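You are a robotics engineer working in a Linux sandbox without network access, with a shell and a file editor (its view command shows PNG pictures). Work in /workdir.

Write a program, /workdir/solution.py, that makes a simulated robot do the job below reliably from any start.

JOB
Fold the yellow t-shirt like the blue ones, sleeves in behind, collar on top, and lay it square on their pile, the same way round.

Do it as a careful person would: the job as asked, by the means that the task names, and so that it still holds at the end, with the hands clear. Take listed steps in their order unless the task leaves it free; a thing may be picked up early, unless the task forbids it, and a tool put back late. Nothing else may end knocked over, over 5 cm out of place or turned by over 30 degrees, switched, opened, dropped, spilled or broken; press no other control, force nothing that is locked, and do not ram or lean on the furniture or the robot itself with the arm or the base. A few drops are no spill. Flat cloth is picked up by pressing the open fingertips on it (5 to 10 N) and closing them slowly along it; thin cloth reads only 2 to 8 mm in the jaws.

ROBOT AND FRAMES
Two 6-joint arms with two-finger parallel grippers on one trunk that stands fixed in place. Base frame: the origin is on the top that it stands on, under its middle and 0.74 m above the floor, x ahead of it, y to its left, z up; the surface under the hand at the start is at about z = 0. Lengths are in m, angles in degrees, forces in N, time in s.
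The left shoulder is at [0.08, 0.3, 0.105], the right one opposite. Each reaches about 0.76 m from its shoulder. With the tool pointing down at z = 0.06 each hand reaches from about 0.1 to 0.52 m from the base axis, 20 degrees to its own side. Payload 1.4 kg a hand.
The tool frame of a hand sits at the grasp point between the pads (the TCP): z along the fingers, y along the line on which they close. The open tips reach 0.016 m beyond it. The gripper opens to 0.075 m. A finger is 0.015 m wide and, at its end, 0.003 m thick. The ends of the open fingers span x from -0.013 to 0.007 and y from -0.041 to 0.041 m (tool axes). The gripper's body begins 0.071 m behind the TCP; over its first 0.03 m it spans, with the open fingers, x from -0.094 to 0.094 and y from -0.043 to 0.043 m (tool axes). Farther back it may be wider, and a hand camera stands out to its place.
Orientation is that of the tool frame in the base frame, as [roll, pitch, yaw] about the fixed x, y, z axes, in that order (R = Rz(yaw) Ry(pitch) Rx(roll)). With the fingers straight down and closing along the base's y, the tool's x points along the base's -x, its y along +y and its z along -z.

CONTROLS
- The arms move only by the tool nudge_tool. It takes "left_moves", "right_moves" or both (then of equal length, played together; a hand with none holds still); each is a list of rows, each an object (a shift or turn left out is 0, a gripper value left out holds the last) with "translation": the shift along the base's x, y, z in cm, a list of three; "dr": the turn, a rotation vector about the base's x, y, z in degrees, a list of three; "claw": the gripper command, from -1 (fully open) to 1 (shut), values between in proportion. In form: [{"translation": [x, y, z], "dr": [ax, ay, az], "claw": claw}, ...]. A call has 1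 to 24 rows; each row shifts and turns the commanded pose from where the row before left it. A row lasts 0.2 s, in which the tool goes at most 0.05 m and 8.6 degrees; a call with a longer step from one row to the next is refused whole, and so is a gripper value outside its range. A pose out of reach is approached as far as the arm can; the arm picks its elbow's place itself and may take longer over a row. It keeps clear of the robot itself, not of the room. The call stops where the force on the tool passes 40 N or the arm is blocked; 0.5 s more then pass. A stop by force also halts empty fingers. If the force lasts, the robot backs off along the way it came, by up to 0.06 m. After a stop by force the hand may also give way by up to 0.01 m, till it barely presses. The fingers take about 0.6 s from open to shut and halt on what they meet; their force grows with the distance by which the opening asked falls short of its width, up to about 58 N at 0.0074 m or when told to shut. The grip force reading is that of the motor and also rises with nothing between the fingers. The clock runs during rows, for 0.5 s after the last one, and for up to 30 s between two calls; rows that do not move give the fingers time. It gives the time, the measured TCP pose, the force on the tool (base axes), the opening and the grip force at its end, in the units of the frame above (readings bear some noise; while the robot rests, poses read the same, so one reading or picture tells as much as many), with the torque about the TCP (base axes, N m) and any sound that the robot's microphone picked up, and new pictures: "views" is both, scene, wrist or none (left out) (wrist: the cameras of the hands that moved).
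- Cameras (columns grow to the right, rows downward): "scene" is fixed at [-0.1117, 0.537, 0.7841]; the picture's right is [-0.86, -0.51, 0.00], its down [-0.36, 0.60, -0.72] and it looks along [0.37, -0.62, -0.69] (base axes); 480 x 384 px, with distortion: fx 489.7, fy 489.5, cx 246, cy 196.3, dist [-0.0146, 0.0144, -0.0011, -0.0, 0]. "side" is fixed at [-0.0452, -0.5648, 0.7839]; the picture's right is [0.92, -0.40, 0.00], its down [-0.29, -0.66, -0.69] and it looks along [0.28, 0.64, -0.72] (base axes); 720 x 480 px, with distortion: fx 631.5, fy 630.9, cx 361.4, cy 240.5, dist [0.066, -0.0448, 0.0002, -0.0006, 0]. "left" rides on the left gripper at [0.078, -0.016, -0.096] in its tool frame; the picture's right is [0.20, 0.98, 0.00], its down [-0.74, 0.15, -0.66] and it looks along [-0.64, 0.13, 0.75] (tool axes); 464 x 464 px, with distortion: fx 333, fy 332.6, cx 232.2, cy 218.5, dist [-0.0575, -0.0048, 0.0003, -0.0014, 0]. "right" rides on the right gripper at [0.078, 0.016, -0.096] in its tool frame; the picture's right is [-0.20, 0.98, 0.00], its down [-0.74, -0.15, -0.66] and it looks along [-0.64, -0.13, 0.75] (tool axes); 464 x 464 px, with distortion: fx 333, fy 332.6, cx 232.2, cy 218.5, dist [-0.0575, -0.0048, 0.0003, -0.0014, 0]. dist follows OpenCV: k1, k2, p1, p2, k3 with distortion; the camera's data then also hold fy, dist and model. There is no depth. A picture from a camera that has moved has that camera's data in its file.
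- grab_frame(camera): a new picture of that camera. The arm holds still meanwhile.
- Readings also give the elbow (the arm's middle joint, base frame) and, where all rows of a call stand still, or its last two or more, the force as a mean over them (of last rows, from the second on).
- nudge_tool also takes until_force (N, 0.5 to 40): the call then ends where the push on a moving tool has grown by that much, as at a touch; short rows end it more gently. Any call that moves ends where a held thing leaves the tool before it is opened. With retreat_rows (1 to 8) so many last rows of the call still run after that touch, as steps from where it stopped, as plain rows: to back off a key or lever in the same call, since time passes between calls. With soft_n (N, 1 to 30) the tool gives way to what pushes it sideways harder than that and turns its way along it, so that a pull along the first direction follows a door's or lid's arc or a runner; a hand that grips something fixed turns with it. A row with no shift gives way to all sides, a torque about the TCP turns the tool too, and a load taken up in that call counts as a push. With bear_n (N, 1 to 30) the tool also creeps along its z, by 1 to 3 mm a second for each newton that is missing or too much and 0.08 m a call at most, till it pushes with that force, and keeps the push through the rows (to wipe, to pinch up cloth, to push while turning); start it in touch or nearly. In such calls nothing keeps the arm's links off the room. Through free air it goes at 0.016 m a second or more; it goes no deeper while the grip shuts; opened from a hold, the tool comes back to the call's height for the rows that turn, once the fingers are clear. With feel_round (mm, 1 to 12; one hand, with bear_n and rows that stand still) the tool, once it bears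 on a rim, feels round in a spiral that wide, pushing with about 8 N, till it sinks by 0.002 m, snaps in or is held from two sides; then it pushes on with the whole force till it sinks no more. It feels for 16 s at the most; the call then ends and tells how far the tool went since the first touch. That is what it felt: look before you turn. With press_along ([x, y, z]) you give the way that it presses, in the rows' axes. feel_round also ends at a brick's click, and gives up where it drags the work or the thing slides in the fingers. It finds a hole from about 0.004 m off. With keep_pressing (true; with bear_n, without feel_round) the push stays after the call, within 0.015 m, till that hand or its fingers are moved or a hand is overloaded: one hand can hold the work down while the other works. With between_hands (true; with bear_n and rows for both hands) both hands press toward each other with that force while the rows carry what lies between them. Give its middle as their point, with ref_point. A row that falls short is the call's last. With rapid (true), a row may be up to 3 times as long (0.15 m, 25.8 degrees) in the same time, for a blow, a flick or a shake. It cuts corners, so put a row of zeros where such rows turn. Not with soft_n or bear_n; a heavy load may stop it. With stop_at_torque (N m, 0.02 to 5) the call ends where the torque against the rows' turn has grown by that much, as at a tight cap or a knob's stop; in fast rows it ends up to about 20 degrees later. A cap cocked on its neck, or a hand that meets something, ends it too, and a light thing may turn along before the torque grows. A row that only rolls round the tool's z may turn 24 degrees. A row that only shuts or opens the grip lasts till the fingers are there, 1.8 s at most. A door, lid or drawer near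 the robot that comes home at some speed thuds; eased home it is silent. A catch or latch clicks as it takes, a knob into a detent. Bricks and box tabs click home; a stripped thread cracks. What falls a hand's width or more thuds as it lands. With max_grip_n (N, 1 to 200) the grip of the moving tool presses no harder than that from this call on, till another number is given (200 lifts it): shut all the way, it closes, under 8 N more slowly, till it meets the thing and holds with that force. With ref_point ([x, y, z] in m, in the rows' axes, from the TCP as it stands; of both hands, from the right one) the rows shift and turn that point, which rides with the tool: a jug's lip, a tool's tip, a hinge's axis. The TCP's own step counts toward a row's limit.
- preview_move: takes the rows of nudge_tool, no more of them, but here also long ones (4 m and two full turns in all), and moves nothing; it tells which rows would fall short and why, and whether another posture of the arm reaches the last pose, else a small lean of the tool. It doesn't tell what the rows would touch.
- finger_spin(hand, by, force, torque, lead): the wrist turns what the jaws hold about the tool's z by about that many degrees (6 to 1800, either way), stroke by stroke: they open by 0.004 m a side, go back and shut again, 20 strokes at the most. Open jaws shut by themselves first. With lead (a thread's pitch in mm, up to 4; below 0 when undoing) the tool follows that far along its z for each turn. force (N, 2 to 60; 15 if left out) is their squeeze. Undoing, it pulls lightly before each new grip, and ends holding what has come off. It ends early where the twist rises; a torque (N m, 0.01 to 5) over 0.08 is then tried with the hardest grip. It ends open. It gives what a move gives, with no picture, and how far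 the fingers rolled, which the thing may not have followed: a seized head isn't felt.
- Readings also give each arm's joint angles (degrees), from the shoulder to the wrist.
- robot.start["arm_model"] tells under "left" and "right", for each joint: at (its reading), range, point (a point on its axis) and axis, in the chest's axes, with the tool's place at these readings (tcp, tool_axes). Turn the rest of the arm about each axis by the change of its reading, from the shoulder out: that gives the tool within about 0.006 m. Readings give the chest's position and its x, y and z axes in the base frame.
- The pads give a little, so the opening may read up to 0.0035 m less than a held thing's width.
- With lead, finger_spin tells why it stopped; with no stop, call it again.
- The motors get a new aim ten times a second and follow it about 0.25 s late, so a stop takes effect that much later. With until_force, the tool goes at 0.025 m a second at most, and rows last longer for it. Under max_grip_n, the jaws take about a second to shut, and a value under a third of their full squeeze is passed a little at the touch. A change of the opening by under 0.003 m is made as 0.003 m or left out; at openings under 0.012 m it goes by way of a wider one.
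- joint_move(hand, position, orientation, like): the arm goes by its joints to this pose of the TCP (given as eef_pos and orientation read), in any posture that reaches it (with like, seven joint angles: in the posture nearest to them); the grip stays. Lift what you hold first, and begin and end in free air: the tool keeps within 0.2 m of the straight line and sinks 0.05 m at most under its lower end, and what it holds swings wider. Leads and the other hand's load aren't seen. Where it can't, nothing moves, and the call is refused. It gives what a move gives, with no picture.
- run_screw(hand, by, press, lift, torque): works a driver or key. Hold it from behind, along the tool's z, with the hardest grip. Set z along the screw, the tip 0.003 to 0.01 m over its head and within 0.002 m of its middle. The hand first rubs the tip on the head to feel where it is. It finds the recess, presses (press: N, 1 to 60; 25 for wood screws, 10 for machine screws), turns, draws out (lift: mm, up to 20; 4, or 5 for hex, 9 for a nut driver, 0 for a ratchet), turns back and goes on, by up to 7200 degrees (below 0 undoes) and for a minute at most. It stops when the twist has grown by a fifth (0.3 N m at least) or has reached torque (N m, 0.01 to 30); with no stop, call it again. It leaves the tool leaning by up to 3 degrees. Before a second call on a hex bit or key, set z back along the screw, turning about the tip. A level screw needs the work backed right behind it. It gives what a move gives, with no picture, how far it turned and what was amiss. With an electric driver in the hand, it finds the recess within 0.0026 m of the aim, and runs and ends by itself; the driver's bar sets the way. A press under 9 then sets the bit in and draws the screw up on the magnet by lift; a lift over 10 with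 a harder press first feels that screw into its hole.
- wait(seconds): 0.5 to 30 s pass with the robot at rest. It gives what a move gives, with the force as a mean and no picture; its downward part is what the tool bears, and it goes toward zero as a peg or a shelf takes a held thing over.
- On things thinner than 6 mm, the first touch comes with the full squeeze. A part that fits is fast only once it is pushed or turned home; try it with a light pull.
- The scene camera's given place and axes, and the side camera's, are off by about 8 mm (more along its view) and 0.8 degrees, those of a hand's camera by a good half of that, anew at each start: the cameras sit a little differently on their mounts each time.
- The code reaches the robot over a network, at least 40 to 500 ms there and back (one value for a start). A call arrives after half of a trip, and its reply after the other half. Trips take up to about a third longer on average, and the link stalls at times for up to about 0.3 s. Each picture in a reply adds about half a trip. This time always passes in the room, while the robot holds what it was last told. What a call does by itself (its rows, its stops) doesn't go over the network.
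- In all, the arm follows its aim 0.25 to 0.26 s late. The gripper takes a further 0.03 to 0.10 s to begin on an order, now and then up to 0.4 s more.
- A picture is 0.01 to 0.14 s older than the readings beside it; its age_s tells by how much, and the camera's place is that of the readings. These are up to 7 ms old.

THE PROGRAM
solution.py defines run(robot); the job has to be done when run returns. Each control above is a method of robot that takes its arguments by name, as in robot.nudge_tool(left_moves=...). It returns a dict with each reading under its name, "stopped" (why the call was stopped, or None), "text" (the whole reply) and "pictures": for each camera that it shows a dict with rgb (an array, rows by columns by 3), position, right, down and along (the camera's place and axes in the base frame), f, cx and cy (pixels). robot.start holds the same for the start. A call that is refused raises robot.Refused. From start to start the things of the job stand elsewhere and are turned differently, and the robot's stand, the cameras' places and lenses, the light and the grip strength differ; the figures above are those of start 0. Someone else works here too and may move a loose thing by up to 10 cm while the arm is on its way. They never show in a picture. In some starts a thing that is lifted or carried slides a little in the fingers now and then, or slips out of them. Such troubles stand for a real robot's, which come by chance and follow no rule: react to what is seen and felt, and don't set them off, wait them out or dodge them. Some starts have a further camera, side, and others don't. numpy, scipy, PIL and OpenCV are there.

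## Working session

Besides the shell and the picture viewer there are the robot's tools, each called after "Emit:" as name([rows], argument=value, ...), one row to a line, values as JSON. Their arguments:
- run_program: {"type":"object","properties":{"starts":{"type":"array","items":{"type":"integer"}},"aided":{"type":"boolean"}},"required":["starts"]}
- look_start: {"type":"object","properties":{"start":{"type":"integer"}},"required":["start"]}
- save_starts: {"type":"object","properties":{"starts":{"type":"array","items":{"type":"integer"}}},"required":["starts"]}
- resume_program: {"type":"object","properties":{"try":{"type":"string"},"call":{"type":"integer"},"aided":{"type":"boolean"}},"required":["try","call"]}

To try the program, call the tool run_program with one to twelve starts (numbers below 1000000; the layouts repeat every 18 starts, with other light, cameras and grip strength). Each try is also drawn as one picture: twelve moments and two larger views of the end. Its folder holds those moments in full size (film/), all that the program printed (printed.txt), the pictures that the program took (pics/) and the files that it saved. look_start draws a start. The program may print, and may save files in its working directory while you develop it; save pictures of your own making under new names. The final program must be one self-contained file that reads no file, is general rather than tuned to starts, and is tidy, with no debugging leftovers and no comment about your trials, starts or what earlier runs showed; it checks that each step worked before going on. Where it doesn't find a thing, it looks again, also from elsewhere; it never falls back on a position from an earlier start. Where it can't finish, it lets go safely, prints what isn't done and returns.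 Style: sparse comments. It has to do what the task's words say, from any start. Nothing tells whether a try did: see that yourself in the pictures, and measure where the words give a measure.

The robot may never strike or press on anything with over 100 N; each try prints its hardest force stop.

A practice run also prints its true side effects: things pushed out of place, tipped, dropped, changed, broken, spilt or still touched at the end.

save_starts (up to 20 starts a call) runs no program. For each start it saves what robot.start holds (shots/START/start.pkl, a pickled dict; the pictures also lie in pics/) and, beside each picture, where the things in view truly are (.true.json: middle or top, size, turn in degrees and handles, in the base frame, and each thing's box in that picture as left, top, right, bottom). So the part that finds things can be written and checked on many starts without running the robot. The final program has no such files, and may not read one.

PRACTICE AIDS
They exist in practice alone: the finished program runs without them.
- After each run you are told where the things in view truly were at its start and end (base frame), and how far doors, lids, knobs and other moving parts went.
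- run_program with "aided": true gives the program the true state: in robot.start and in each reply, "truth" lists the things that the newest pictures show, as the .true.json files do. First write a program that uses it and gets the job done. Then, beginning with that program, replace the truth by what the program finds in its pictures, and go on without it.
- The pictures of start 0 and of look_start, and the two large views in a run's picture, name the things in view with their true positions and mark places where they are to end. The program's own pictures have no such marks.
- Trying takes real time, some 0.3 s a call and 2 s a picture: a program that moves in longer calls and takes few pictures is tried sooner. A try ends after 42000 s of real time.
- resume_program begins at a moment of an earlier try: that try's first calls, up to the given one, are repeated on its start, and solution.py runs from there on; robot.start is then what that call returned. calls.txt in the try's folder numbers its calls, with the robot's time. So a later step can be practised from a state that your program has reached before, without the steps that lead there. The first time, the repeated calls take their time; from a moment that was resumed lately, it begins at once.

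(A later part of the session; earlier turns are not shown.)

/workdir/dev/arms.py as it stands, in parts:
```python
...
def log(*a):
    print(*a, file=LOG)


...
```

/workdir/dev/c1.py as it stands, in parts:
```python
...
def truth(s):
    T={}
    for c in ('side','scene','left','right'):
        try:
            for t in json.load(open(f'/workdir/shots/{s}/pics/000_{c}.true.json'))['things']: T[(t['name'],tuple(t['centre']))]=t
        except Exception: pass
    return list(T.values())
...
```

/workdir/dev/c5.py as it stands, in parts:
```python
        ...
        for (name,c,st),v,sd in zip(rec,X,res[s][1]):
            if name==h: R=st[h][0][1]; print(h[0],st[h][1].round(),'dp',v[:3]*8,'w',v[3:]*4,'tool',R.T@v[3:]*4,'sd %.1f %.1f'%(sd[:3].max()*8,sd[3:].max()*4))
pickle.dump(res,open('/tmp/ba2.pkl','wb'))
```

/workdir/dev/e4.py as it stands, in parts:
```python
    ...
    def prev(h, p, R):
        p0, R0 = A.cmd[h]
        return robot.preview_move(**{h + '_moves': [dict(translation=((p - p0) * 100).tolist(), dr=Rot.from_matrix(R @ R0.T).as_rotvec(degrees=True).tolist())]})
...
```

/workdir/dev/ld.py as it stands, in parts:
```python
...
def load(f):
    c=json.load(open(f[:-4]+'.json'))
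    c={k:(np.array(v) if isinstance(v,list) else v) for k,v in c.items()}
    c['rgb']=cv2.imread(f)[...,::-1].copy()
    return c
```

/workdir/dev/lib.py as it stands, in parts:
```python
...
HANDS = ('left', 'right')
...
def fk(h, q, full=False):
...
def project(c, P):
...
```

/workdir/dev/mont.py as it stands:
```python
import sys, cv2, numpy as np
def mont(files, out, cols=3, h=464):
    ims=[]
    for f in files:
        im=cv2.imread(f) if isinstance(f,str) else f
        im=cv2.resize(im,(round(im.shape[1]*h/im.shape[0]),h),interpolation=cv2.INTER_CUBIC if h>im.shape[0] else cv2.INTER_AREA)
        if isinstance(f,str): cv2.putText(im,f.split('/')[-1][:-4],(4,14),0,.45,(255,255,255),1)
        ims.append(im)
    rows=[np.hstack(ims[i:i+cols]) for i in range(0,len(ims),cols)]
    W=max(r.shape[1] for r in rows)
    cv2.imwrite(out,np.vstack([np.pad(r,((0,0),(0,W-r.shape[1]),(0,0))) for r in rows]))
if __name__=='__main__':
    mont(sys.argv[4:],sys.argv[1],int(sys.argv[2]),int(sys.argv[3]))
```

```bash
cd /workdir; cat > dev/c9.py <<'E'
import sys,pickle,glob; sys.path.insert(0,'/workdir/dev')
from lib import *
from mont import mont
ims=[]
for s,cam in ((0,'side'),(3,'side'),(13,'side'),(10,'side'),(7,'side'),(5,'side')):
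    st=pickle.load(open(f'shots/{s}/start.pkl','rb')); c=st['pictures'][cam]; im=c['rgb'][...,::-1].copy()
    for z in np.arange(0,.7,.1): cv2.circle(im,tuple(project(c,[0,0,z]).astype(int).tolist()),3,(0,0,255),-1)
    for h in HANDS:
        p,R,J=fk(h,np.delete(st[h+'_joint angles'],2),True)
        for q in list(J)+[p]: cv2.circle(im,tuple(project(c,q).astype(int).tolist()),3,(0,255,0),-1)
        for q,col in (([-.094,0,-.086],(255,0,0)),([.094,0,-.086],(255,255,0)),([-.044,.043,-.086],(255,0,255)),([-.044,-.043,-.086],(255,0,255))): cv2.circle(im,tuple(project(c,p+R@q).astype(int).tolist()),3,col,-1)
    ims.append(im)
mont(ims,'v/a.png',3,400)
E
python3 dev/c9.py
```

```text
(no output)
```

View /workdir/v/a.png

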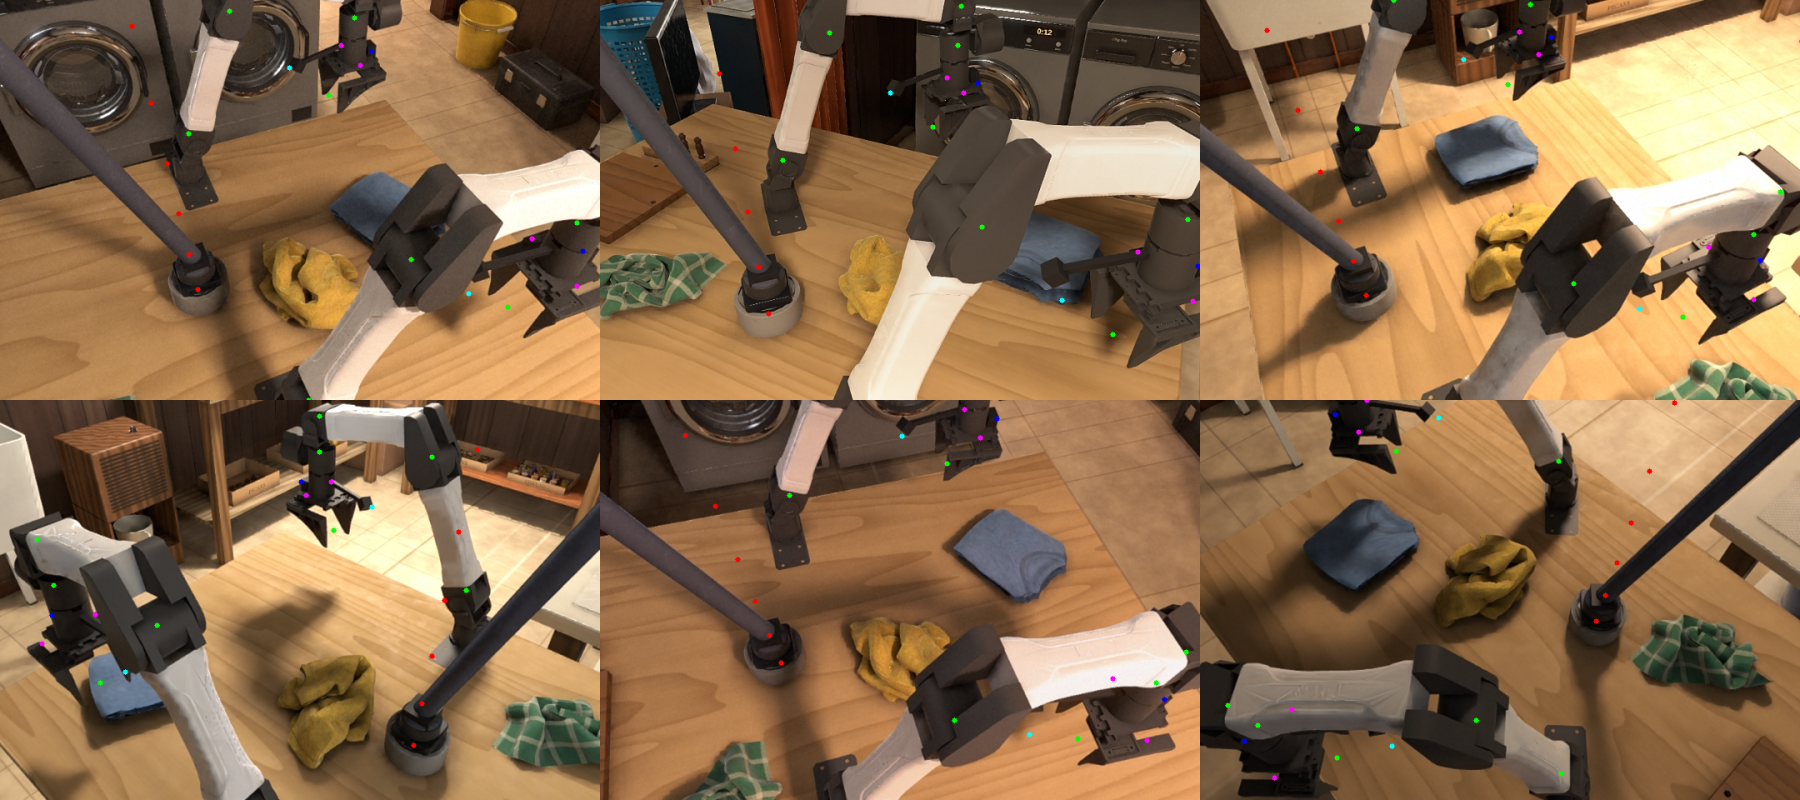

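```bash
mkdir -p /workdir/src; cd /workdir
cat > src/a_kin.py <<'E'
"""Spreads the yellow t-shirt, folds it and lays it on the pile of blue ones."""
from itertools import combinations, product

import cv2
import numpy as np
from scipy import ndimage
from scipy.optimize import least_squares, minimize
from scipy.spatial.transform import Rotation as Rot

HANDS = ('left', 'right')
SIDE = {'left': 1, 'right': -1}
UP = np.array([0, 0, 1.])


class Unfinished(Exception):
    pass


def unit(v):
    v = np.asarray(v, float)
    return v / (np.linalg.norm(v, axis=-1, keepdims=True) + 1e-12)


def dist(a, b):
    return np.linalg.norm(np.asarray(a) - b, axis=-1)


def dot(a, b):
    return (a * b).sum(-1)


def heading(a):
    return np.stack([np.cos(a), np.sin(a)], -1)


def angle(v):
    return np.arctan2(v[..., 1], v[..., 0])


def across(v):
    return np.stack([-v[..., 1], v[..., 0]], -1)


def wrap(a, period=2 * np.pi):
    return (a + period / 2) % period - period / 2


def at(p, z=0.):
    p = np.asarray(p, float)
    return np.stack(np.broadcast_arrays(p[..., 0], p[..., 1], z), -1)


# Arm geometry. Joint angles are in degrees, without the fixed third reading.

LOW = np.array([-148, -88, 24, -88, 2, -118.])
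HIGH = np.array([173, 118, 175, 88, 178, 118.])
UPPER_ARM, FOREARM, CRANK, WRIST = .264, .245, .06, .074
HAND = np.array([.044, 0, .1663])
TIP = np.array([-.003, 0, .016])
HAND_BALLS = np.array([[0, 0, -.008], [-.015, 0, -.045], [-.05, .025, -.088], [-.05, -.025, -.088],
                       [-.044, 0, -.13], [.02, 0, -.11], [.08, 0, -.11]])
RADII = np.array([.022, .036, .036, .036, .036, .025, .028, .058, .045] + [.04] * 3 + [.047] * 6)
POLE = np.array([[0, 0, .02, .055], [0, 0, .08, .04]] + [[-.024 * i, 0, .1 + .05 * i, .022] for i in range(1, 11)])


def foot(h):
    return np.array([.06, .3 * SIDE[h], .105])


def forward(h, q):
    """TCP position, tool axes, and the shoulder, elbow and two wrist centres."""
    s = SIDE[h]
    q = np.radians(q)[..., None]
    out = at(heading(-s * q[..., 0, 0]))
    left = np.cross(UP, out)

    def link(a):
        return np.sin(a) * out + np.cos(a) * UP

    shoulder = foot(h) + .02 * out
    elbow = shoulder + UPPER_ARM * link(q[..., 1, :])
    a = q[..., 1, :] + q[..., 2, :]
    wrist = elbow + FOREARM * link(a) + CRANK * link(a - np.pi / 2)
    a = a + q[..., 3, :]
    palm = wrist + WRIST * link(a)
    b, c = s * (q[..., 4, :] - np.pi / 2), -s * q[..., 5, :]
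    z, x = np.cos(b) * link(a) + np.sin(b) * left, link(a + np.pi / 2)
    x = np.cos(c) * x + np.sin(c) * np.cross(z, x)
    R = np.stack([x, np.cross(z, x), z], -1)
    return palm + R @ HAND, R, np.stack([shoulder, elbow, wrist, palm], -2)


def inverse(h, p, R):
    """Joint angles for a TCP pose; out of reach, the elbow comes out straight."""
    s, z = SIDE[h], R[..., 2]
    w = p - R @ HAND - foot(h)
    out = at(heading(angle(w)))
    b = np.arcsin(np.clip(dot(z, np.cross(UP, out)), -1, 1))
    a = (np.arctan2(dot(z, out), z[..., 2]) + 1.2) % (2 * np.pi) - 1.2
    r, t = dot(w, out) - .02 - WRIST * np.sin(a), w[..., 2] - WRIST * np.cos(a)
    fore = np.hypot(FOREARM, CRANK)
    k = np.arccos(np.clip((r * r + t * t - UPPER_ARM ** 2 - fore ** 2) / (2 * UPPER_ARM * fore), -1, 1))
    q1 = np.arctan2(r, t) - np.arctan2(fore * np.sin(k), UPPER_ARM + fore * np.cos(k))
    q2 = k + np.arctan2(CRANK, FOREARM)
    x = np.cos(a)[..., None] * out - np.sin(a)[..., None] * UP
    c = np.arctan2(dot(R[..., 0], np.cross(z, x)), dot(R[..., 0], x))
    return np.degrees(np.stack([-s * angle(w), q1, q2, a - q1 - q2, s * b + np.pi / 2, -s * c], -1))


def slack(q):
    return np.minimum(q - LOW, HIGH - q)


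def balls(p, R, joints):
    shoulder, elbow, wrist, palm = np.moveaxis(joints, -2, 0)
    arm = [palm, wrist] + [wrist + (elbow - wrist) * t for t in (.25, .5, .75)]
    arm += [elbow + (shoulder - elbow) * t for t in (0, .25, .5, .75, 1)] + [shoulder - .06 * UP]
    return np.concatenate([p[..., None, :] + HAND_BALLS @ np.swapaxes(R, -1, -2), np.stack(arm, -2)], -2)


def gaps_between(a, b):
    return (dist(a[..., :, None, :], b[..., None, :, :]) - RADII[:, None] - RADII).min(-1)


def gaps_to_body(a):
    pole = (dist(a[..., :12, None, :], POLE[:, :3]) - RADII[:12, None] - POLE[:, 3]).min(-1)
    own = (dist(a[..., :7, None, :], a[..., None, 13:, :]) - RADII[:7, None] - RADII[13:]).min(-1)
    return np.concatenate([pole, own], -1)
E
cat > /tmp/t.py <<'E'
import sys,pickle,glob
exec(open('/workdir/src/a_kin.py').read())
np.set_printoptions(suppress=True,linewidth=190,precision=3)
Y=[];G=[];G2=[]
for f in glob.glob('/workdir/runs/007_*/prev.pkl'):
    for l,r,g,t in pickle.load(open(f,'rb')):
        if 'every' in t: y=0
        elif 'no clear' in t and 'other arm' in t: y=1
        elif 'no clear' in t and 'body' in t: y=2
        else: continue
        q=inverse('left',*g); assert dist(forward('left',q)[0],g[0])<1e-6
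        a=balls(*forward('left',q)); b=balls(*forward('right',inverse('right',*r)))
        Y.append(y); G.append(gaps_between(a,b).min()); G2.append(gaps_to_body(a).min())
Y=np.array(Y);G=np.array(G);G2=np.array(G2); g=np.minimum(G,G2)
for lo in np.arange(-.04,.06,.01): m=(g>lo)&(g<=lo+.01); print('%.2f'%lo,[(Y[m]==k).sum() for k in range(3)], 'body-limited clear',((Y==0)&m&(G2<G)).sum())
E
python3 /tmp/t.py | sed 's/np.int64//g'
```

```text
-0.04 [(0), (23), (8)] body-limited clear 0
-0.03 [(1), (22), (7)] body-limited clear 0
-0.02 [(3), (16), (14)] body-limited clear 2
-0.01 [(16), (20), (7)] body-limited clear 8
0.00 [(20), (7), (8)] body-limited clear 14
0.01 [(29), (5), (7)] body-limited clear 22
0.02 [(45), (5), (1)] body-limited clear 32
0.03 [(63), (3), (0)] body-limited clear 37
0.04 [(47), (0), (0)] body-limited clear 34
0.05 [(44), (0), (0)] body-limited clear 29
```

```bash
cd /workdir; cat > dev/c10.py <<'E'
import sys,pickle,glob
exec(open('/workdir/src/a_kin.py').read())
np.set_printoptions(suppress=True,linewidth=190,precision=3)
Y=[];A=[];B=[]
for f in glob.glob('/workdir/runs/*/prev.pkl'):
    for l,r,g,t in pickle.load(open(f,'rb')):
        if 'every' in t: y=0
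        elif 'no clear' in t and 'other arm' in t: y=1
        elif 'no clear' in t and 'body' in t: y=2
        else: continue
        Y.append(y); A.append(inverse('left',*g)); B.append(inverse('right',*r))
Y=np.array(Y); FA=forward('left',np.array(A)); FB=forward('right',np.array(B))
H0,R0,P0=HAND_BALLS.copy(),RADII.copy(),POLE.copy()
def G(x,m=slice(None)):
    global HAND_BALLS,RADII,POLE
    HAND_BALLS=H0.copy(); HAND_BALLS[:,0]+=x[[0,1,2,2,3,4,5]]; HAND_BALLS[:,2]+=x[[6,7,8,8,9,10,11]]; HAND_BALLS[2,1]+=x[12]; HAND_BALLS[3,1]-=x[12]
    RADII=R0+x[[13,14,15,15,16,17,18,19,20,21,21,21,22,22,22,22,23,23]]
    POLE=P0.copy(); POLE[:2,3]+=x[24:26]; POLE[2:,3]+=x[26]; POLE[2:,0]+=x[27]*np.arange(1,11)/5
    a=balls(*[v[m] for v in FA]); b=balls(*[v[m] for v in FB]); return gaps_between(a,b),gaps_to_body(a)
g=np.minimum(*[v.min(1) for v in G(np.zeros(28))]); m=abs(g-.01)<.045
def res(x):
    g=np.minimum(*[v.min(1) for v in G(x,m)]); return np.r_[np.sqrt(2*np.logaddexp(0,np.where(Y[m]>0,g,-g)/.003)),x/.012]
x=least_squares(res,np.zeros(28),diff_step=None,x_scale=.01,max_nfev=40).x
g1,g2=G(x); print(HAND_BALLS,RADII,POLE[[0,1,2,-1]])
g=np.minimum(g1.min(1),g2.min(1))
for lo in np.arange(-.03,.04,.01): k=(g>lo)&(g<=lo+.01); print('%.2f'%lo,[int((Y[k]==j).sum()) for j in range(3)])
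print(np.bincount(g2[Y==2].argmin(1)))
E
python3 dev/c10.py
```

```text
[[-0.002  0.    -0.002]
 [-0.013  0.    -0.027]
 [-0.05   0.009 -0.079]
 [-0.05  -0.009 -0.079]
 [-0.044  0.    -0.13 ]
 [ 0.019  0.    -0.113]
 [ 0.081  0.    -0.107]] [0.022 0.036 0.044 0.044 0.036 0.023 0.014 0.073 0.057 0.062 0.062 0.062 0.044 0.044 0.044 0.044 0.058 0.058] [[ 0.     0.     0.02   0.055]
 [ 0.     0.     0.08   0.033]
 [-0.023  0.     0.15   0.03 ]
 [-0.227  0.     0.6    0.03 ]]
-0.03 [0, 21, 9]
-0.02 [3, 12, 12]
-0.01 [11, 5, 13]
0.00 [24, 9, 6]
0.01 [42, 0, 0]
0.02 [48, 2, 0]
0.03 [60, 0, 0]
0.04 [44, 0, 0]
[ 0  7  2  6  0  1  7 12  1  2  0  0  1  4  4  1  0  1  9]
```

```bash
cd /workdir; python3 - <<'E'
s=open('src/a_kin.py').read()
a=s.index('HAND_BALLS = '); b=s.index('def foot')
s=s[:a]+'''HAND_BALLS = np.array([[0, 0, -.002], [-.013, 0, -.03], [-.05, .012, -.08], [-.05, -.012, -.08],
                       [-.044, 0, -.13], [.02, 0, -.113], [.081, 0, -.107]])
RADII = np.array([.022, .036, .044, .044, .036, .023, .018, .07, .057] + [.06] * 3 + [.044] * 4 + [.058] * 2)
BULK = np.array([.04, .04, .04, .015, .025, .04, .04])
POLE = np.array([[0, 0, .02, .055], [0, 0, .08, .035]] + [[-.023 * i, 0, .1 + .05 * i, .03] for i in range(1, 11)])


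'''+s[b:]
open('src/a_kin.py','w').write(s)
E
cat > src/b_plan.py <<'E'


# Motion planning. A move is a list of key poses for both hands, solved together in joint space.

PARKED = np.array([-25, -35, 100, 60, 90, 0.])
MARGIN = .016


def key(tip=None, jaws=None, firm=False, floor=-1., rest=None, give=1e3, lean=None, turn=None):
    """Fingertip place, closing direction and finger direction wanted of a hand, with their weights."""
    placed = tip is not None
    weights = np.array([1e3, 50, 4, 2.] if firm else [200, 2, 2, 1.]) * placed
    if jaws is None:
        weights[2] = 0
    elif turn:
        weights[2] = turn
    if lean is not None:
        weights[3] *= 4
    return np.r_[tip if placed else UP, (1, 0) if jaws is None else unit(jaws), -UP if lean is None else unit(lean),
                 weights, floor, PARKED if rest is None else rest, 1 / give]


def idle():
    return key(floor=.14, give=25)


def hinge(x):
    return np.maximum(x, 0)


def aim_errors(q, R, k):
    y = R[..., 1]
    return np.concatenate([k[..., 9:10] * y[..., 2:], k[..., 10:11] * dot(y[..., :2], across(k[..., 3:5]))[..., None],
                           k[..., 11:12] * (R[..., 2] - k[..., 5:8]), hinge(6 - slack(q))], -1)


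def arm_errors(h, q, k, ground):
    p, R, joints = forward(h, q)
    tip, b = p + R @ TIP, balls(p, R, joints)
    low = ground(b[..., 2:9, :2], BULK) + BULK + .012 - b[..., 2:9, 2]
    errors = [k[..., 8:9] * (tip - k[..., :3]), aim_errors(q, R, k), 200 * hinge(k[..., 12:13] - tip[..., 2:]),
              (q - k[..., 13:19]) * k[..., 19:], 300 * hinge(MARGIN - gaps_to_body(b)), 300 * hinge(low)]
    return np.concatenate(errors, -1), b


def refine(Q, keys, ground, ends=(None, None), rounds=25):
    """Levenberg-Marquardt on all key poses at once. Q is keys by 12 joint angles."""
    n = len(Q)
    steps = np.diff(np.eye(n + 2), axis=0)[(ends[0] is None):n + 1 - (ends[1] is None)] / 35
    pads = [np.zeros(12) if e is None else e for e in ends]

    def errors(Q):
        (e1, b1), (e2, b2) = (arm_errors(h, Q[..., 6 * i:6 * i + 6], keys[h], ground) for i, h in enumerate(HANDS))
        return np.concatenate([e1, e2, 300 * hinge(MARGIN - gaps_between(b1, b2))], -1)

    def jerks(Q):
        return steps @ np.vstack([pads[0], Q, pads[1]])

    def total(Q):
        return (errors(Q) ** 2).sum() + (jerks(Q) ** 2).sum()

    smooth = np.kron(steps[:, 1:-1].T @ steps[:, 1:-1], np.eye(12))
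    cost, damping = total(Q), .01
    for _ in range(rounds):
        e = errors(Q + np.vstack([np.zeros(12), .02 * np.eye(12)])[:, None])
        J = (e[1:] - e[0]).transpose(1, 0, 2) / .02
        H = smooth.copy()
        for i in range(n):
            H[12 * i:12 * i + 12, 12 * i:12 * i + 12] += J[i] @ J[i].T
        slope = (np.einsum('nij,nj->ni', J, e[0]) + steps[:, 1:-1].T @ jerks(Q)).ravel()
        for _ in range(7):
            trial = Q - np.linalg.solve(H + damping * np.eye(12 * n), slope).reshape(n, 12)
            gain = cost - total(trial)
            if gain > 0:
                Q, cost, damping = trial, cost - gain, damping / 4
                break
            damping *= 5
        if gain < .002 * cost and damping < .01 or gain <= 0:
            break
    return Q, cost


def tool_axes(jaws, tilt, lean=0., towards=None):
    """Fingers down and closing along the azimuth `jaws`, tilted about that line, then leant towards a heading."""
    y = at(heading(jaws))
    z = np.sin(tilt)[..., None] * np.cross(y, UP) - np.cos(tilt)[..., None] * UP
    R = np.stack([np.cross(y, z), np.broadcast_to(y, z.shape), z], -1)
    return R if towards is None else Rot.from_rotvec(lean[:, None] * np.cross(towards, UP)).as_matrix() @ R


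def guesses(h, keys):
    """Rough joint paths for one hand, one for each way round of the jaws, the better first."""
    turn, tilt, lean = np.radians(list(product(range(-90, 91, 30), range(-50, 81, 10), range(0, 81, 16)))).T
    found = []
    for flip in (0, np.pi):
        path, total = [], 0
        for k in keys:
            if not k[8]:
                path.append(k[13:19])
                continue
            out = unit(at(k[:2] - foot(h)[:2]))
            R = tool_axes((angle(k[3:5]) if k[10] else angle(out) + np.pi / 2) + flip + turn, tilt, lean, out)
            q = inverse(h, k[:3] - R @ TIP, R)
            cost = (aim_errors(q, R, k) ** 2).sum(-1) + (((q - path[-1]) / 35) ** 2).sum(-1) if path else \
                (aim_errors(q, R, k) ** 2).sum(-1) + turn ** 2
            path.append(q[cost.argmin()])
            total += cost.min()
        found.append((total, np.clip(path, LOW, HIGH)))
    found.sort(key=lambda f: f[0])
    return [path for total, path in found if total < found[0][0] + 25]


def solve(keys, ground):
    n = len(next(iter(keys.values())))
    starts = [guesses(h, keys[h]) if h in keys else [np.tile(PARKED, (n, 1))] for h in HANDS]
    keys = {h: np.array(keys.get(h, [idle()] * n)) for h in HANDS}
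    return min((refine(np.hstack(pair), keys, ground) for pair in product(*starts)), key=lambda r: r[1])


def tips(Q):
    poses = [forward(h, Q[..., 6 * i:6 * i + 6]) for i, h in enumerate(HANDS)]
    return np.stack([p + R @ TIP for p, R, _ in poses], -2)


def clearance(Q):
    a, b = (balls(*forward(h, Q[..., 6 * i:6 * i + 6])) for i, h in enumerate(HANDS))
    limits = slack(Q.reshape(-1, 6)).min()
    return min(gaps_between(a, b).min(), gaps_to_body(a).min(), gaps_to_body(b).min(), limits / 300)


def transit(start, end, ground):
    """A clear joint path between two postures in free air."""
    n = int(abs(end - start).max() / 18) + 2
    t = np.linspace(0, 1, n + 2)[1:-1, None]
    heights = np.minimum(tips(start)[:, 2], tips(end)[:, 2])
    keys = {h: np.array([key(floor=min(z, .14))] * n) for h, z in zip(HANDS, heights)}
    best = None
    for detour in (0, .7):
        bulge = detour * np.sin(np.pi * t)
        Q = (start + (end - start) * t) * (1 - bulge) + np.tile(PARKED, 2) * bulge
        Q, cost = refine(Q, keys, ground, (start, end))
        if best is None or cost < best[1]:
            best = Q, cost
        if clearance(Q) > MARGIN * .7:
            break
    return np.vstack([best[0], end])


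def reach_cost(h, p, jaws):
    """How awkward a level pinch at the places p is: about 1 at the edge of reach."""
    tilt = np.radians(np.arange(-30, 37, 6))
    cost = 9.
    for turn, flip in product((0, -.4, .4), (0, np.pi)):
        R = tool_axes(angle(jaws)[..., None] + turn + flip, tilt + 0 * angle(jaws)[..., None])
        room = slack(inverse(h, at(p)[..., None, :] - R @ TIP, R)).min(-1)
        cost = np.minimum(cost, ((tilt / .65) ** 2 + abs(turn) + hinge(5 - room) / 3).min(-1))
    return cost + (hinge(.2 - dist(p, foot(h)[:2])) / .035) ** 2 + (hinge(.11 - dist(p, 0)) / .02) ** 2
E
cat > src/c_cam.py <<'E'


# Cameras. Every picture is mapped onto one grid on the table: rows run along x, columns along y.

CELL = .002
ORIGIN = np.array([-.1, -.62])
GRID = ORIGIN + CELL * np.stack(np.mgrid[:430, :620], -1)
PAST_FINGERS = np.array([(0, 0), (464, 0), (464, 335), (335, 178), (303, 183), (290, 375), (117, 385), (157, 150),
                         (128, 141), (0, 253)])
JOINT_DOUBT = np.array([.4, .5, .5, 2.2, 2.2, 2.4])


def cells(p):
    return (np.asarray(p)[..., :2] - ORIGIN) / CELL


def sample(field, p, order=0):
    return ndimage.map_coordinates(np.asarray(field, np.float32), np.moveaxis(cells(p), -1, 0), order=order,
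                                   mode='nearest')


def fill(*polygons):
    mask = np.zeros(GRID.shape[:2], np.uint8)
    for polygon in polygons:
        cv2.fillPoly(mask, [np.round(cells(polygon)[:, ::-1] * 8).astype(np.int32)], 1, shift=3)
    return mask > 0


def morph(mask, op, radius):
    disc = cv2.getStructuringElement(cv2.MORPH_ELLIPSE, (2 * round(radius / CELL) + 1,) * 2)
    return cv2.morphologyEx(mask.astype(np.uint8), op, disc) > 0


def depth_in(mask):
    """Distance to the mask's edge, positive inside."""
    inside, outside = (cv2.distanceTransform(m.astype(np.uint8), cv2.DIST_L2, 5) for m in (mask, ~mask))
    return np.clip((inside - outside) * CELL, -1, 1)


def largest(mask):
    n, labels, stats, _ = cv2.connectedComponentsWithStats(mask.astype(np.uint8))
    return labels == 1 + stats[1:, 4].argmax() if n > 1 else mask


def blur(a, sigma, weight=None):
    if weight is None:
        return cv2.GaussianBlur(a.astype(np.float32), (0, 0), sigma)
    return blur(a * weight, sigma) / (blur(weight, sigma) + 1e-4)


class View:
    def __init__(self, name, reply):
        picture = reply['pictures'][name]
        self.name, self.rgb = name, np.ascontiguousarray(picture['rgb'])
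        self.lens = picture['f'], picture.get('fy', picture['f']), picture['cx'], picture['cy']
        self.distortion = picture.get('dist', np.zeros(5))
        u, _, v = np.linalg.svd([picture[k] for k in ('right', 'down', 'along')])
        self.read = self.eye, self.axes = np.array(picture['position'], float), u @ v
        self.open = np.ones(self.rgb.shape[:2], np.uint8)
        if name in HANDS:
            self.joints = np.delete(reply[name + '_joint angles'], 2)
            outline = (PAST_FINGERS - (232, 0)) * (SIDE[name], 1) + (232, 0)
            self.open = cv2.fillPoly(0 * self.open, [outline], 1)

    def corrected(self, own, arm=None):
        """Camera place and axes, given the errors of this view and of its arm in standard deviations."""
        eye, axes = self.read
        if self.name not in HANDS:
            return eye + .006 * own[:3], axes @ Rot.from_rotvec(.009 * own[3:]).as_matrix()
        p0, R0, _ = forward(self.name, self.joints)
        p, R, _ = forward(self.name, self.joints + JOINT_DOUBT * arm[:6] + .15 * own)
        mount = Rot.from_rotvec(.005 * arm[12:]).as_matrix()
        return p + .004 * arm[6:9] + R @ ((eye - p0) @ R0 + .003 * arm[9:12]), axes @ R0 @ mount @ R.T

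    def pixels(self, P):
        X = (P - self.eye) @ self.axes.T
        x, y = np.moveaxis(X[..., :2] / np.maximum(X[..., 2:], 1e-3), -1, 0).clip(-1.5, 1.5)
        (k1, k2, p1, p2, k3), (fx, fy, cx, cy), r = self.distortion, self.lens, x * x + y * y
        g = 1 + r * (k1 + r * (k2 + r * k3))
        return (fx * (x * g + 2 * p1 * x * y + p2 * (r + 2 * x * x)) + cx,
                fy * (y * g + p1 * (r + 2 * y * y) + 2 * p2 * x * y) + cy)

    def warp(self, image, P):
        u, v = self.pixels(P)
        return cv2.remap(image, u.astype(np.float32), v.astype(np.float32), cv2.INTER_LINEAR)

    def overhead(self, z=0.):
        """The picture laid on the grid at height z, and where it shows the grid."""
        P = at(GRID, z)
        seen = (self.warp(self.open * 255, P) > 250) & (dist(P, self.eye) < 3 * self.eye[2])
        return self.warp(self.rgb, P), seen & ((P - self.eye) @ self.axes[2] > .05)

    def rays(self, p):
        X = (at(p) - self.eye) @ self.axes.T
        return X / X[:, 2:]


def grain(view):
    """The table's grain as this view shows it, with even contrast."""
    image, seen = view.overhead()
    r, g, b = np.moveaxis(image.astype(np.float32) + 4, -1, 0)
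    wood = morph((r > 1.03 * g) & (g > 1.05 * b) & (b > .42 * g) & (g > 30), cv2.MORPH_CLOSE, .002)
    wood = morph(wood & seen, cv2.MORPH_ERODE, .004)
    shade = np.log(g + b)
    lines = (blur(shade, .9, wood) - blur(shade, 5, wood)) * wood
    return lines / np.sqrt(blur(lines ** 2, 18, wood) + 1e-5), wood


def landmarks(view):
    lines, wood = grain(view)
    sift = cv2.SIFT_create(2500, contrastThreshold=.03, edgeThreshold=25)
    points, looks = sift.detectAndCompute(np.clip(128 + 50 * lines, 0, 255).astype(np.uint8),
                                          morph(wood, cv2.MORPH_ERODE, .004).astype(np.uint8))
    data = np.array([(*k.pt[::-1], np.radians(k.angle), np.log(k.size)) for k in points]).reshape(-1, 4)
    return ORIGIN + CELL * data[:, :2], looks, data[:, 2], data[:, 3]


def pair_up(a, b):
    if min(len(a[0]), len(b[0])) < 15:
        return None
    unlike = (a[1] ** 2).sum(1)[:, None] + (b[1] ** 2).sum(1) - 2 * a[1] @ b[1].T
    for axis in range(2):
        unlike[abs(a[0][:, axis, None] - b[0][:, axis]) > .11] = np.inf
    j = unlike.argmin(1)
    i = np.nonzero((unlike.argmin(0)[j] == np.arange(len(j))) & (unlike.min(1) < 300 ** 2)
                   & (abs(wrap(a[2] - b[2][j])) < .45) & (abs(a[3] - b[3][j]) < .4))[0]
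    if len(i) < 15:
        return None
    _, agree = cv2.findHomography(a[0][i], b[0][j[i]], cv2.RANSAC, .004, maxIters=4000)
    if agree is None or agree.sum() < max(14, .15 * len(i)):
        return None
    i = i[agree.ravel() > 0]
    i = i[np.linspace(0, len(i) - 1, min(len(i), 40)).astype(int)]
    return a[0][i], b[0][j[i]]


def calibrate(views):
    """Bundle adjustment on the table's grain. Returns each arm's errors and moves the views to their true places."""
    marks = [landmarks(v) for v in views]
    links = []
    for i, j in combinations(np.argsort([v.eye[2] for v in views]), 2):
        pair = pair_up(marks[i], marks[j])
        if pair is not None:
            links.append((np.full(len(pair[0]), i), np.full(len(pair[0]), j), views[i].rays(pair[0]),
                          views[j].rays(pair[1])))
    x = np.zeros(30 + 6 * len(views))

    def poses(x):
        arms = dict(zip(HANDS, x[:30].reshape(2, 15)))
        return [v.corrected(own, arms.get(v.name)) for v, own in zip(views, x[30:].reshape(-1, 6))]

    def misfit(flat):
        eyes, axes = flat[:, :3], flat[:, 3:].reshape(-1, 3, 3)
        d = np.einsum('ni,nij->nj', near_rays, axes[near])
        X = np.einsum('nij,nj->ni', axes[far], eyes[near] - d * eyes[near, 2:] / d[:, 2:] - eyes[far])
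        return X[:, :2] / X[:, 2:] - far_rays[:, :2]

    def errors(x):
        return misfit(np.array([np.r_[eye, axes.ravel()] for eye, axes in poses(x)]))

    if links:
        near, far, near_rays, far_rays = map(np.concatenate, zip(*links))
        for i, spread in enumerate((.05, .02, .01, .005, .003, .003, .003)):
            e = errors(x)
            if i in (0, 2):
                J = np.stack([errors(x + d) - e for d in .01 * np.eye(len(x))], -1).reshape(-1, len(x)) / .01
            w = np.repeat(1 / (spread ** 2 + (e ** 2).sum(1) / 2), 2)
            x = x - np.linalg.solve((J.T * w) @ J + np.eye(len(x)), (J.T * w) @ e.ravel() + x)
    for v, (eye, axes) in zip(views, poses(x)):
        v.eye, v.axes = eye, axes
    return dict(zip(HANDS, x[:30].reshape(2, 15)))


def table_top(views):
    """The convex region in which pairs of views agree on the grain."""
    grains = [grain(v) for v in views]
    agree = np.zeros(GRID.shape[:2], bool)
    for (u, (a, wa)), (v, (b, wb)) in combinations(zip(views, grains), 2):
        if dist(u.eye, v.eye) > .15:
            both = wa & wb
            likeness = blur(a * b * both, 6) / np.sqrt(blur(a * a * both, 6) * blur(b * b * both, 6) + 1e-3)
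            agree |= morph((likeness > .62) & both, cv2.MORPH_OPEN, .016)
    agree = largest(morph(agree, cv2.MORPH_DILATE, .02)) & agree
    if not agree.any():
        return dist(GRID, (.25, 0)) < .32
    return fill(cv2.convexHull(GRID[agree].astype(np.float32))[:, 0])
E
cat > dev/use.py <<'E'
import glob,sys,pickle,json,time,os
for f in sorted(glob.glob('/workdir/src/[a-y]*.py')): exec(compile(open(f).read(),f,'exec'))
sys.path.insert(0,'/workdir/dev')
from mont import mont
np.set_printoptions(suppress=True,linewidth=190,precision=3)
def show(im): return np.ascontiguousarray(im[::-1,::-1,::-1])
def px(p): return (np.array(GRID.shape[1::-1])-1-cells(p)[...,::-1]).round().astype(np.int32)
def edge(im,mask,col):
    cv2.drawContours(im,cv2.findContours(np.ascontiguousarray(mask[::-1,::-1]).astype(np.uint8),cv2.RETR_LIST,cv2.CHAIN_APPROX_NONE)[0],-1,col,1)
def truth(s):
    T={}
    for c in ('side','scene','left','right'):
        try:
            for t in json.load(open(f'/workdir/shots/{s}/pics/000_{c}.true.json'))['things']: T[(t['name'],tuple(t['centre']))]=t
        except Exception: pass
    return list(T.values())
def true_pile(s): return max([t for t in truth(s) if 'blue' in t['name']],key=lambda t:t['centre'][2])
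E
cat > /tmp/t.py <<'E'
exec(open('/workdir/dev/use.py').read())
ims=[]
for s in [0,1,2,3,6,9,10,13,14]:
    rec=pickle.load(open(f'/workdir/runs/007_start{s}/rec.pkl','rb')); st=pickle.load(open(f'/workdir/shots/{s}/start.pkl','rb'))
    V=[View(n,st) for n in st['pictures']]+[View(r[0],{'pictures':{r[0]:r[1]},**{h+'_joint angles':np.insert(r[2][h][1],2,0) for h in HANDS}}) for r in [rec[i] for i in (0,1,4,5,6,7,10,11)]]
    t=time.time(); cal=calibrate(V); t1=time.time(); T=table_top(V)
    print(s,'%.1f %.1f'%(t1-t,time.time()-t1),*[(cal[h][:6]*JOINT_DOUBT).round(1) for h in HANDS],*[(cal[h][6:9]*4).round() for h in HANDS])
    o=[v.overhead() for v in V[4:8]]; im=show((sum(a*m[...,None].astype(float) for a,m in o)/(sum(m[...,None]*1. for a,m in o)+1e-6)).astype(np.uint8)); edge(im,T,(0,0,255)); ims.append(im)
mont(ims,'/workdir/v/a.png',3,400)
E
python3 /tmp/t.py
```

```text
0 3.6 1.2 [-0.1 -0.3 -0.3 -1.9 -1.  -1.3] [ 0.1  0.3 -0.3  1.8  0.9 -1.2] [-7.  1. -3.] [ 4.  2. -5.]
1 3.3 1.2 [ 0.2 -0.3 -0.3  1.6  2.1 -2.6] [-0.1 -0.3 -0.4 -0.9 -0.4 -0.8] [ 4. -2. -4.] [-8. -0.  0.]
2 3.7 1.2 [-0.4 -0.5 -0.   0.8 -1.6 -0.2] [-0.2 -0.4 -0.4  1.3  1.3  1.7] [ 0.  1. -4.] [-1.  1. -3.]
3 3.7 1.3 [-0.2 -0.2 -0.4 -3.6  0.6  0.1] [-0.3 -0.5 -0.6 -3.5 -0.6  4.2] [-3.  1. -1.] [-5. -3. -1.]
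6 4.1 1.3 [-0.1 -0.1 -0.4  0.6 -0.7 -1.4] [-0.1  0.2 -0.2 -1.1  0.5 -5.9] [ 4. -1. -2.] [-3. -0.  0.]
9 4.0 1.3 [-0.2 -0.2  0.1 -1.4 -0.1  3.7] [ 0.2 -0.3 -0.3 -1.4  3.  -1.9] [ 1. -3. -3.] [-5.  3. -1.]
10 4.6 1.3 [ 0.3 -0.1  0.2  3.9  3.2 -3. ] [ 0.4 -0.4 -0.4  1.1  0.7  1.9] [ 5. -4. -1.] [-1.  5. -5.]
13 3.4 1.2 [ 0.3 -0.2 -0.4  3.3  3.1  0.8] [ 0.6 -0.4  0.2 -0.7  1.8 -2.5] [ 5. -2. -1.] [-5.  2. -2.]
14 3.0 1.3 [ 0.6 -0.1 -0.1  1.3  3.4  1.8] [ 0.2 -0.3 -0.2  1.8  0.8  2.2] [ 2. -4. -3.] [ 3. -3. -5.]
```

View /workdir/v/a.png

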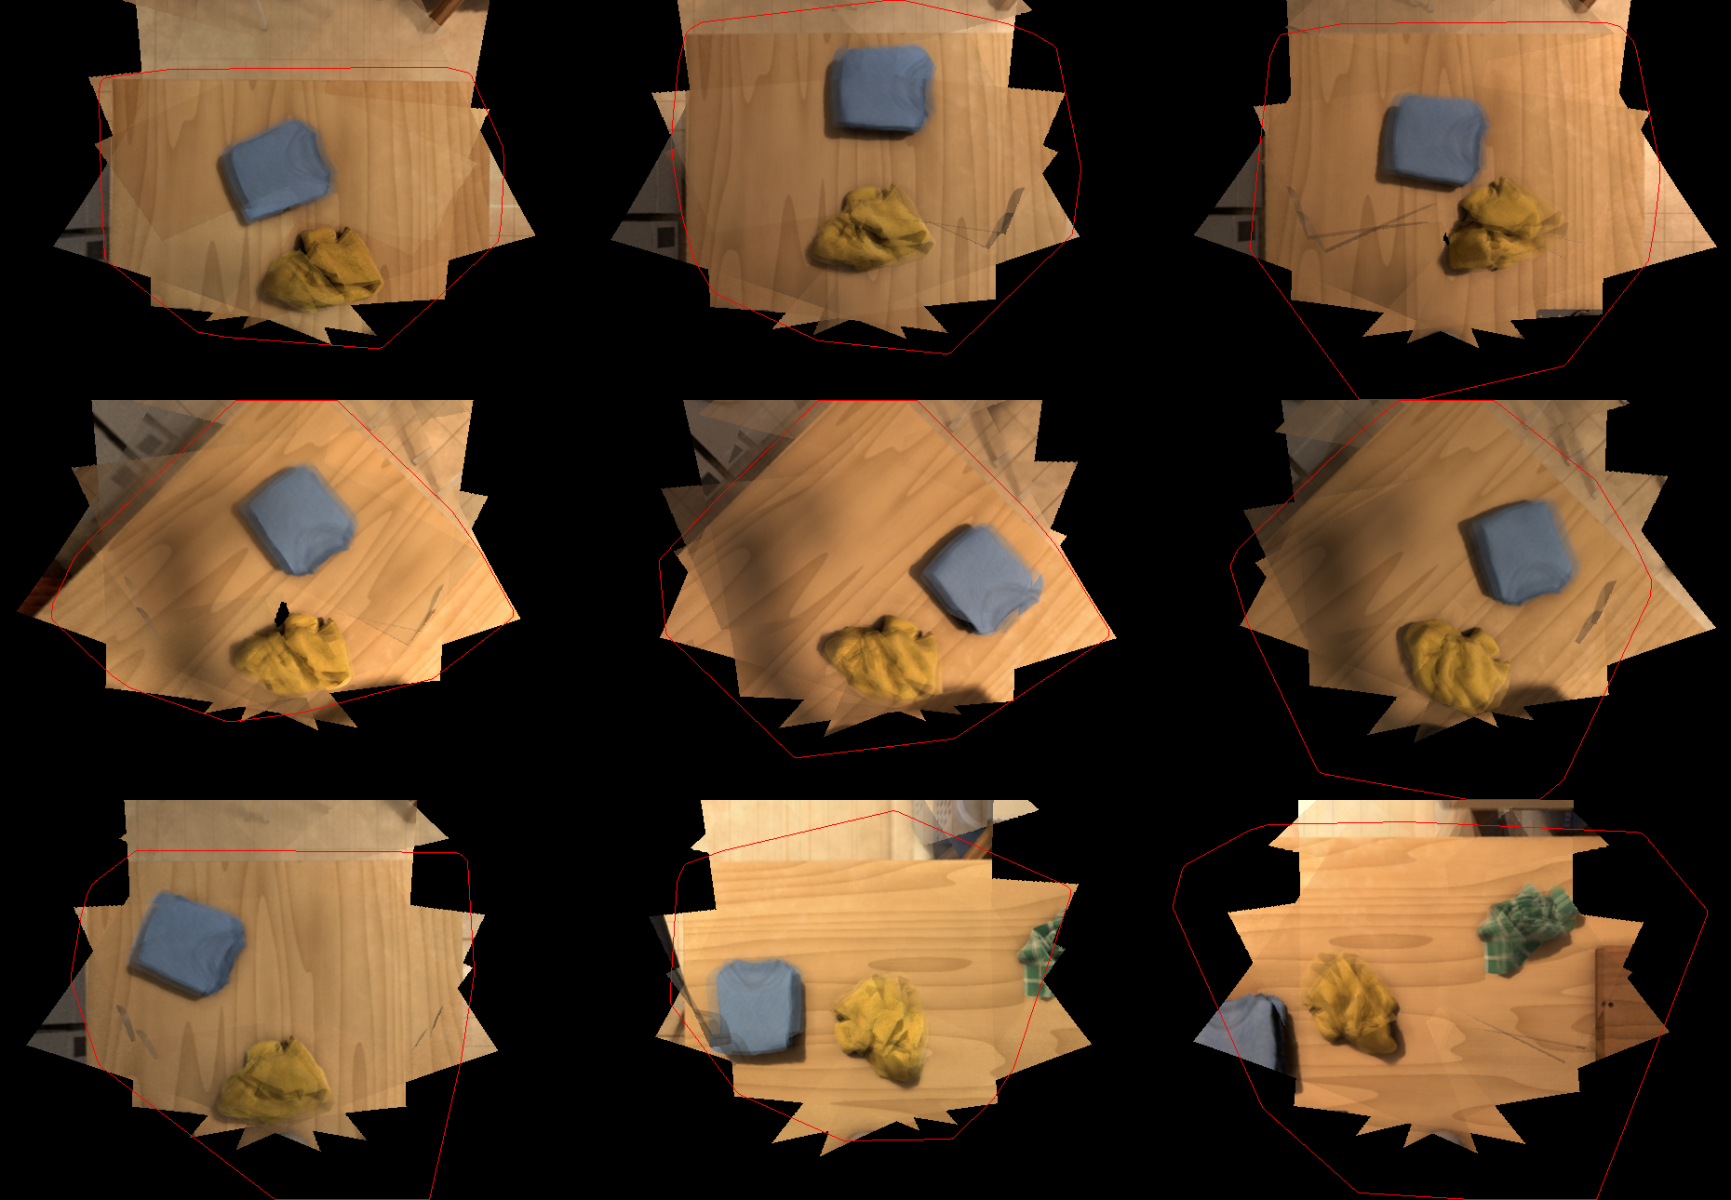

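```bash
cd /workdir; cat > /tmp/t.py <<'E'
exec(open('/workdir/dev/use.py').read())
acc={h:[] for h in HANDS}; ims=[]; L=[]
for s in [0,1,2,3,6,9,10,13,14,16]:
    rec=pickle.load(open(f'/workdir/runs/007_start{s}/rec.pkl','rb'))
    for h in HANDS:
        cs=[r[1] for r in rec if r[0]==h]; c=cs[0]; L.append([c['f'],c['cx'],c['cy'],c['dist'][0]])
        mx=np.max([x['rgb'][...,0].astype(float)-x['rgb'][...,2] for x in cs],0)
        u,v=np.meshgrid(np.arange(464.),np.arange(464.))
        m=cv2.remap((cv2.GaussianBlur(mx,(0,0),1)<45).astype(np.float32),((u-232)*SIDE[h]/333*c['f']+c['cx']).astype(np.float32),((v-218)/333*c['f']+c['cy']).astype(np.float32),1)
        acc[h].append(m)
    for k in (0,1):
        f=cv2.GaussianBlur(rec[k][1]['rgb'].astype(np.float32),(0,0),.8)[:230]+3
        a=np.log(f[...,2]/f[...,1]); b=np.log(f[...,1])
        H=np.histogram2d(-b.ravel(),a.ravel(),bins=200,range=[(-5.6,-2),(-2.2,.8)])[0]
        im=cv2.applyColorMap(np.clip(np.log1p(H)*45,0,255).astype(np.uint8),cv2.COLORMAP_INFERNO)
        for x in(-2,-1.5,-1,-.5,0): im[-8:,int((x+2.2)/3*200)]=255
        ims.append(im)
print(np.min(L,0),np.max(L,0))
A=np.mean(acc['left']+acc['right'],0); im=cv2.cvtColor((np.sqrt(A)*255).astype(np.uint8),cv2.COLOR_GRAY2BGR); cv2.polylines(im,[PAST_FINGERS.astype(np.int32)],True,(0,0,255))
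mont(ims,'/tmp/b.png',7,160); b=cv2.imread('/tmp/b.png'); mont([im,b],'/workdir/v/a.png',2,480)
E
python3 /tmp/t.py
```

```text
[333.    232.2   218.5    -0.058] [333.    232.2   218.5    -0.058]
```

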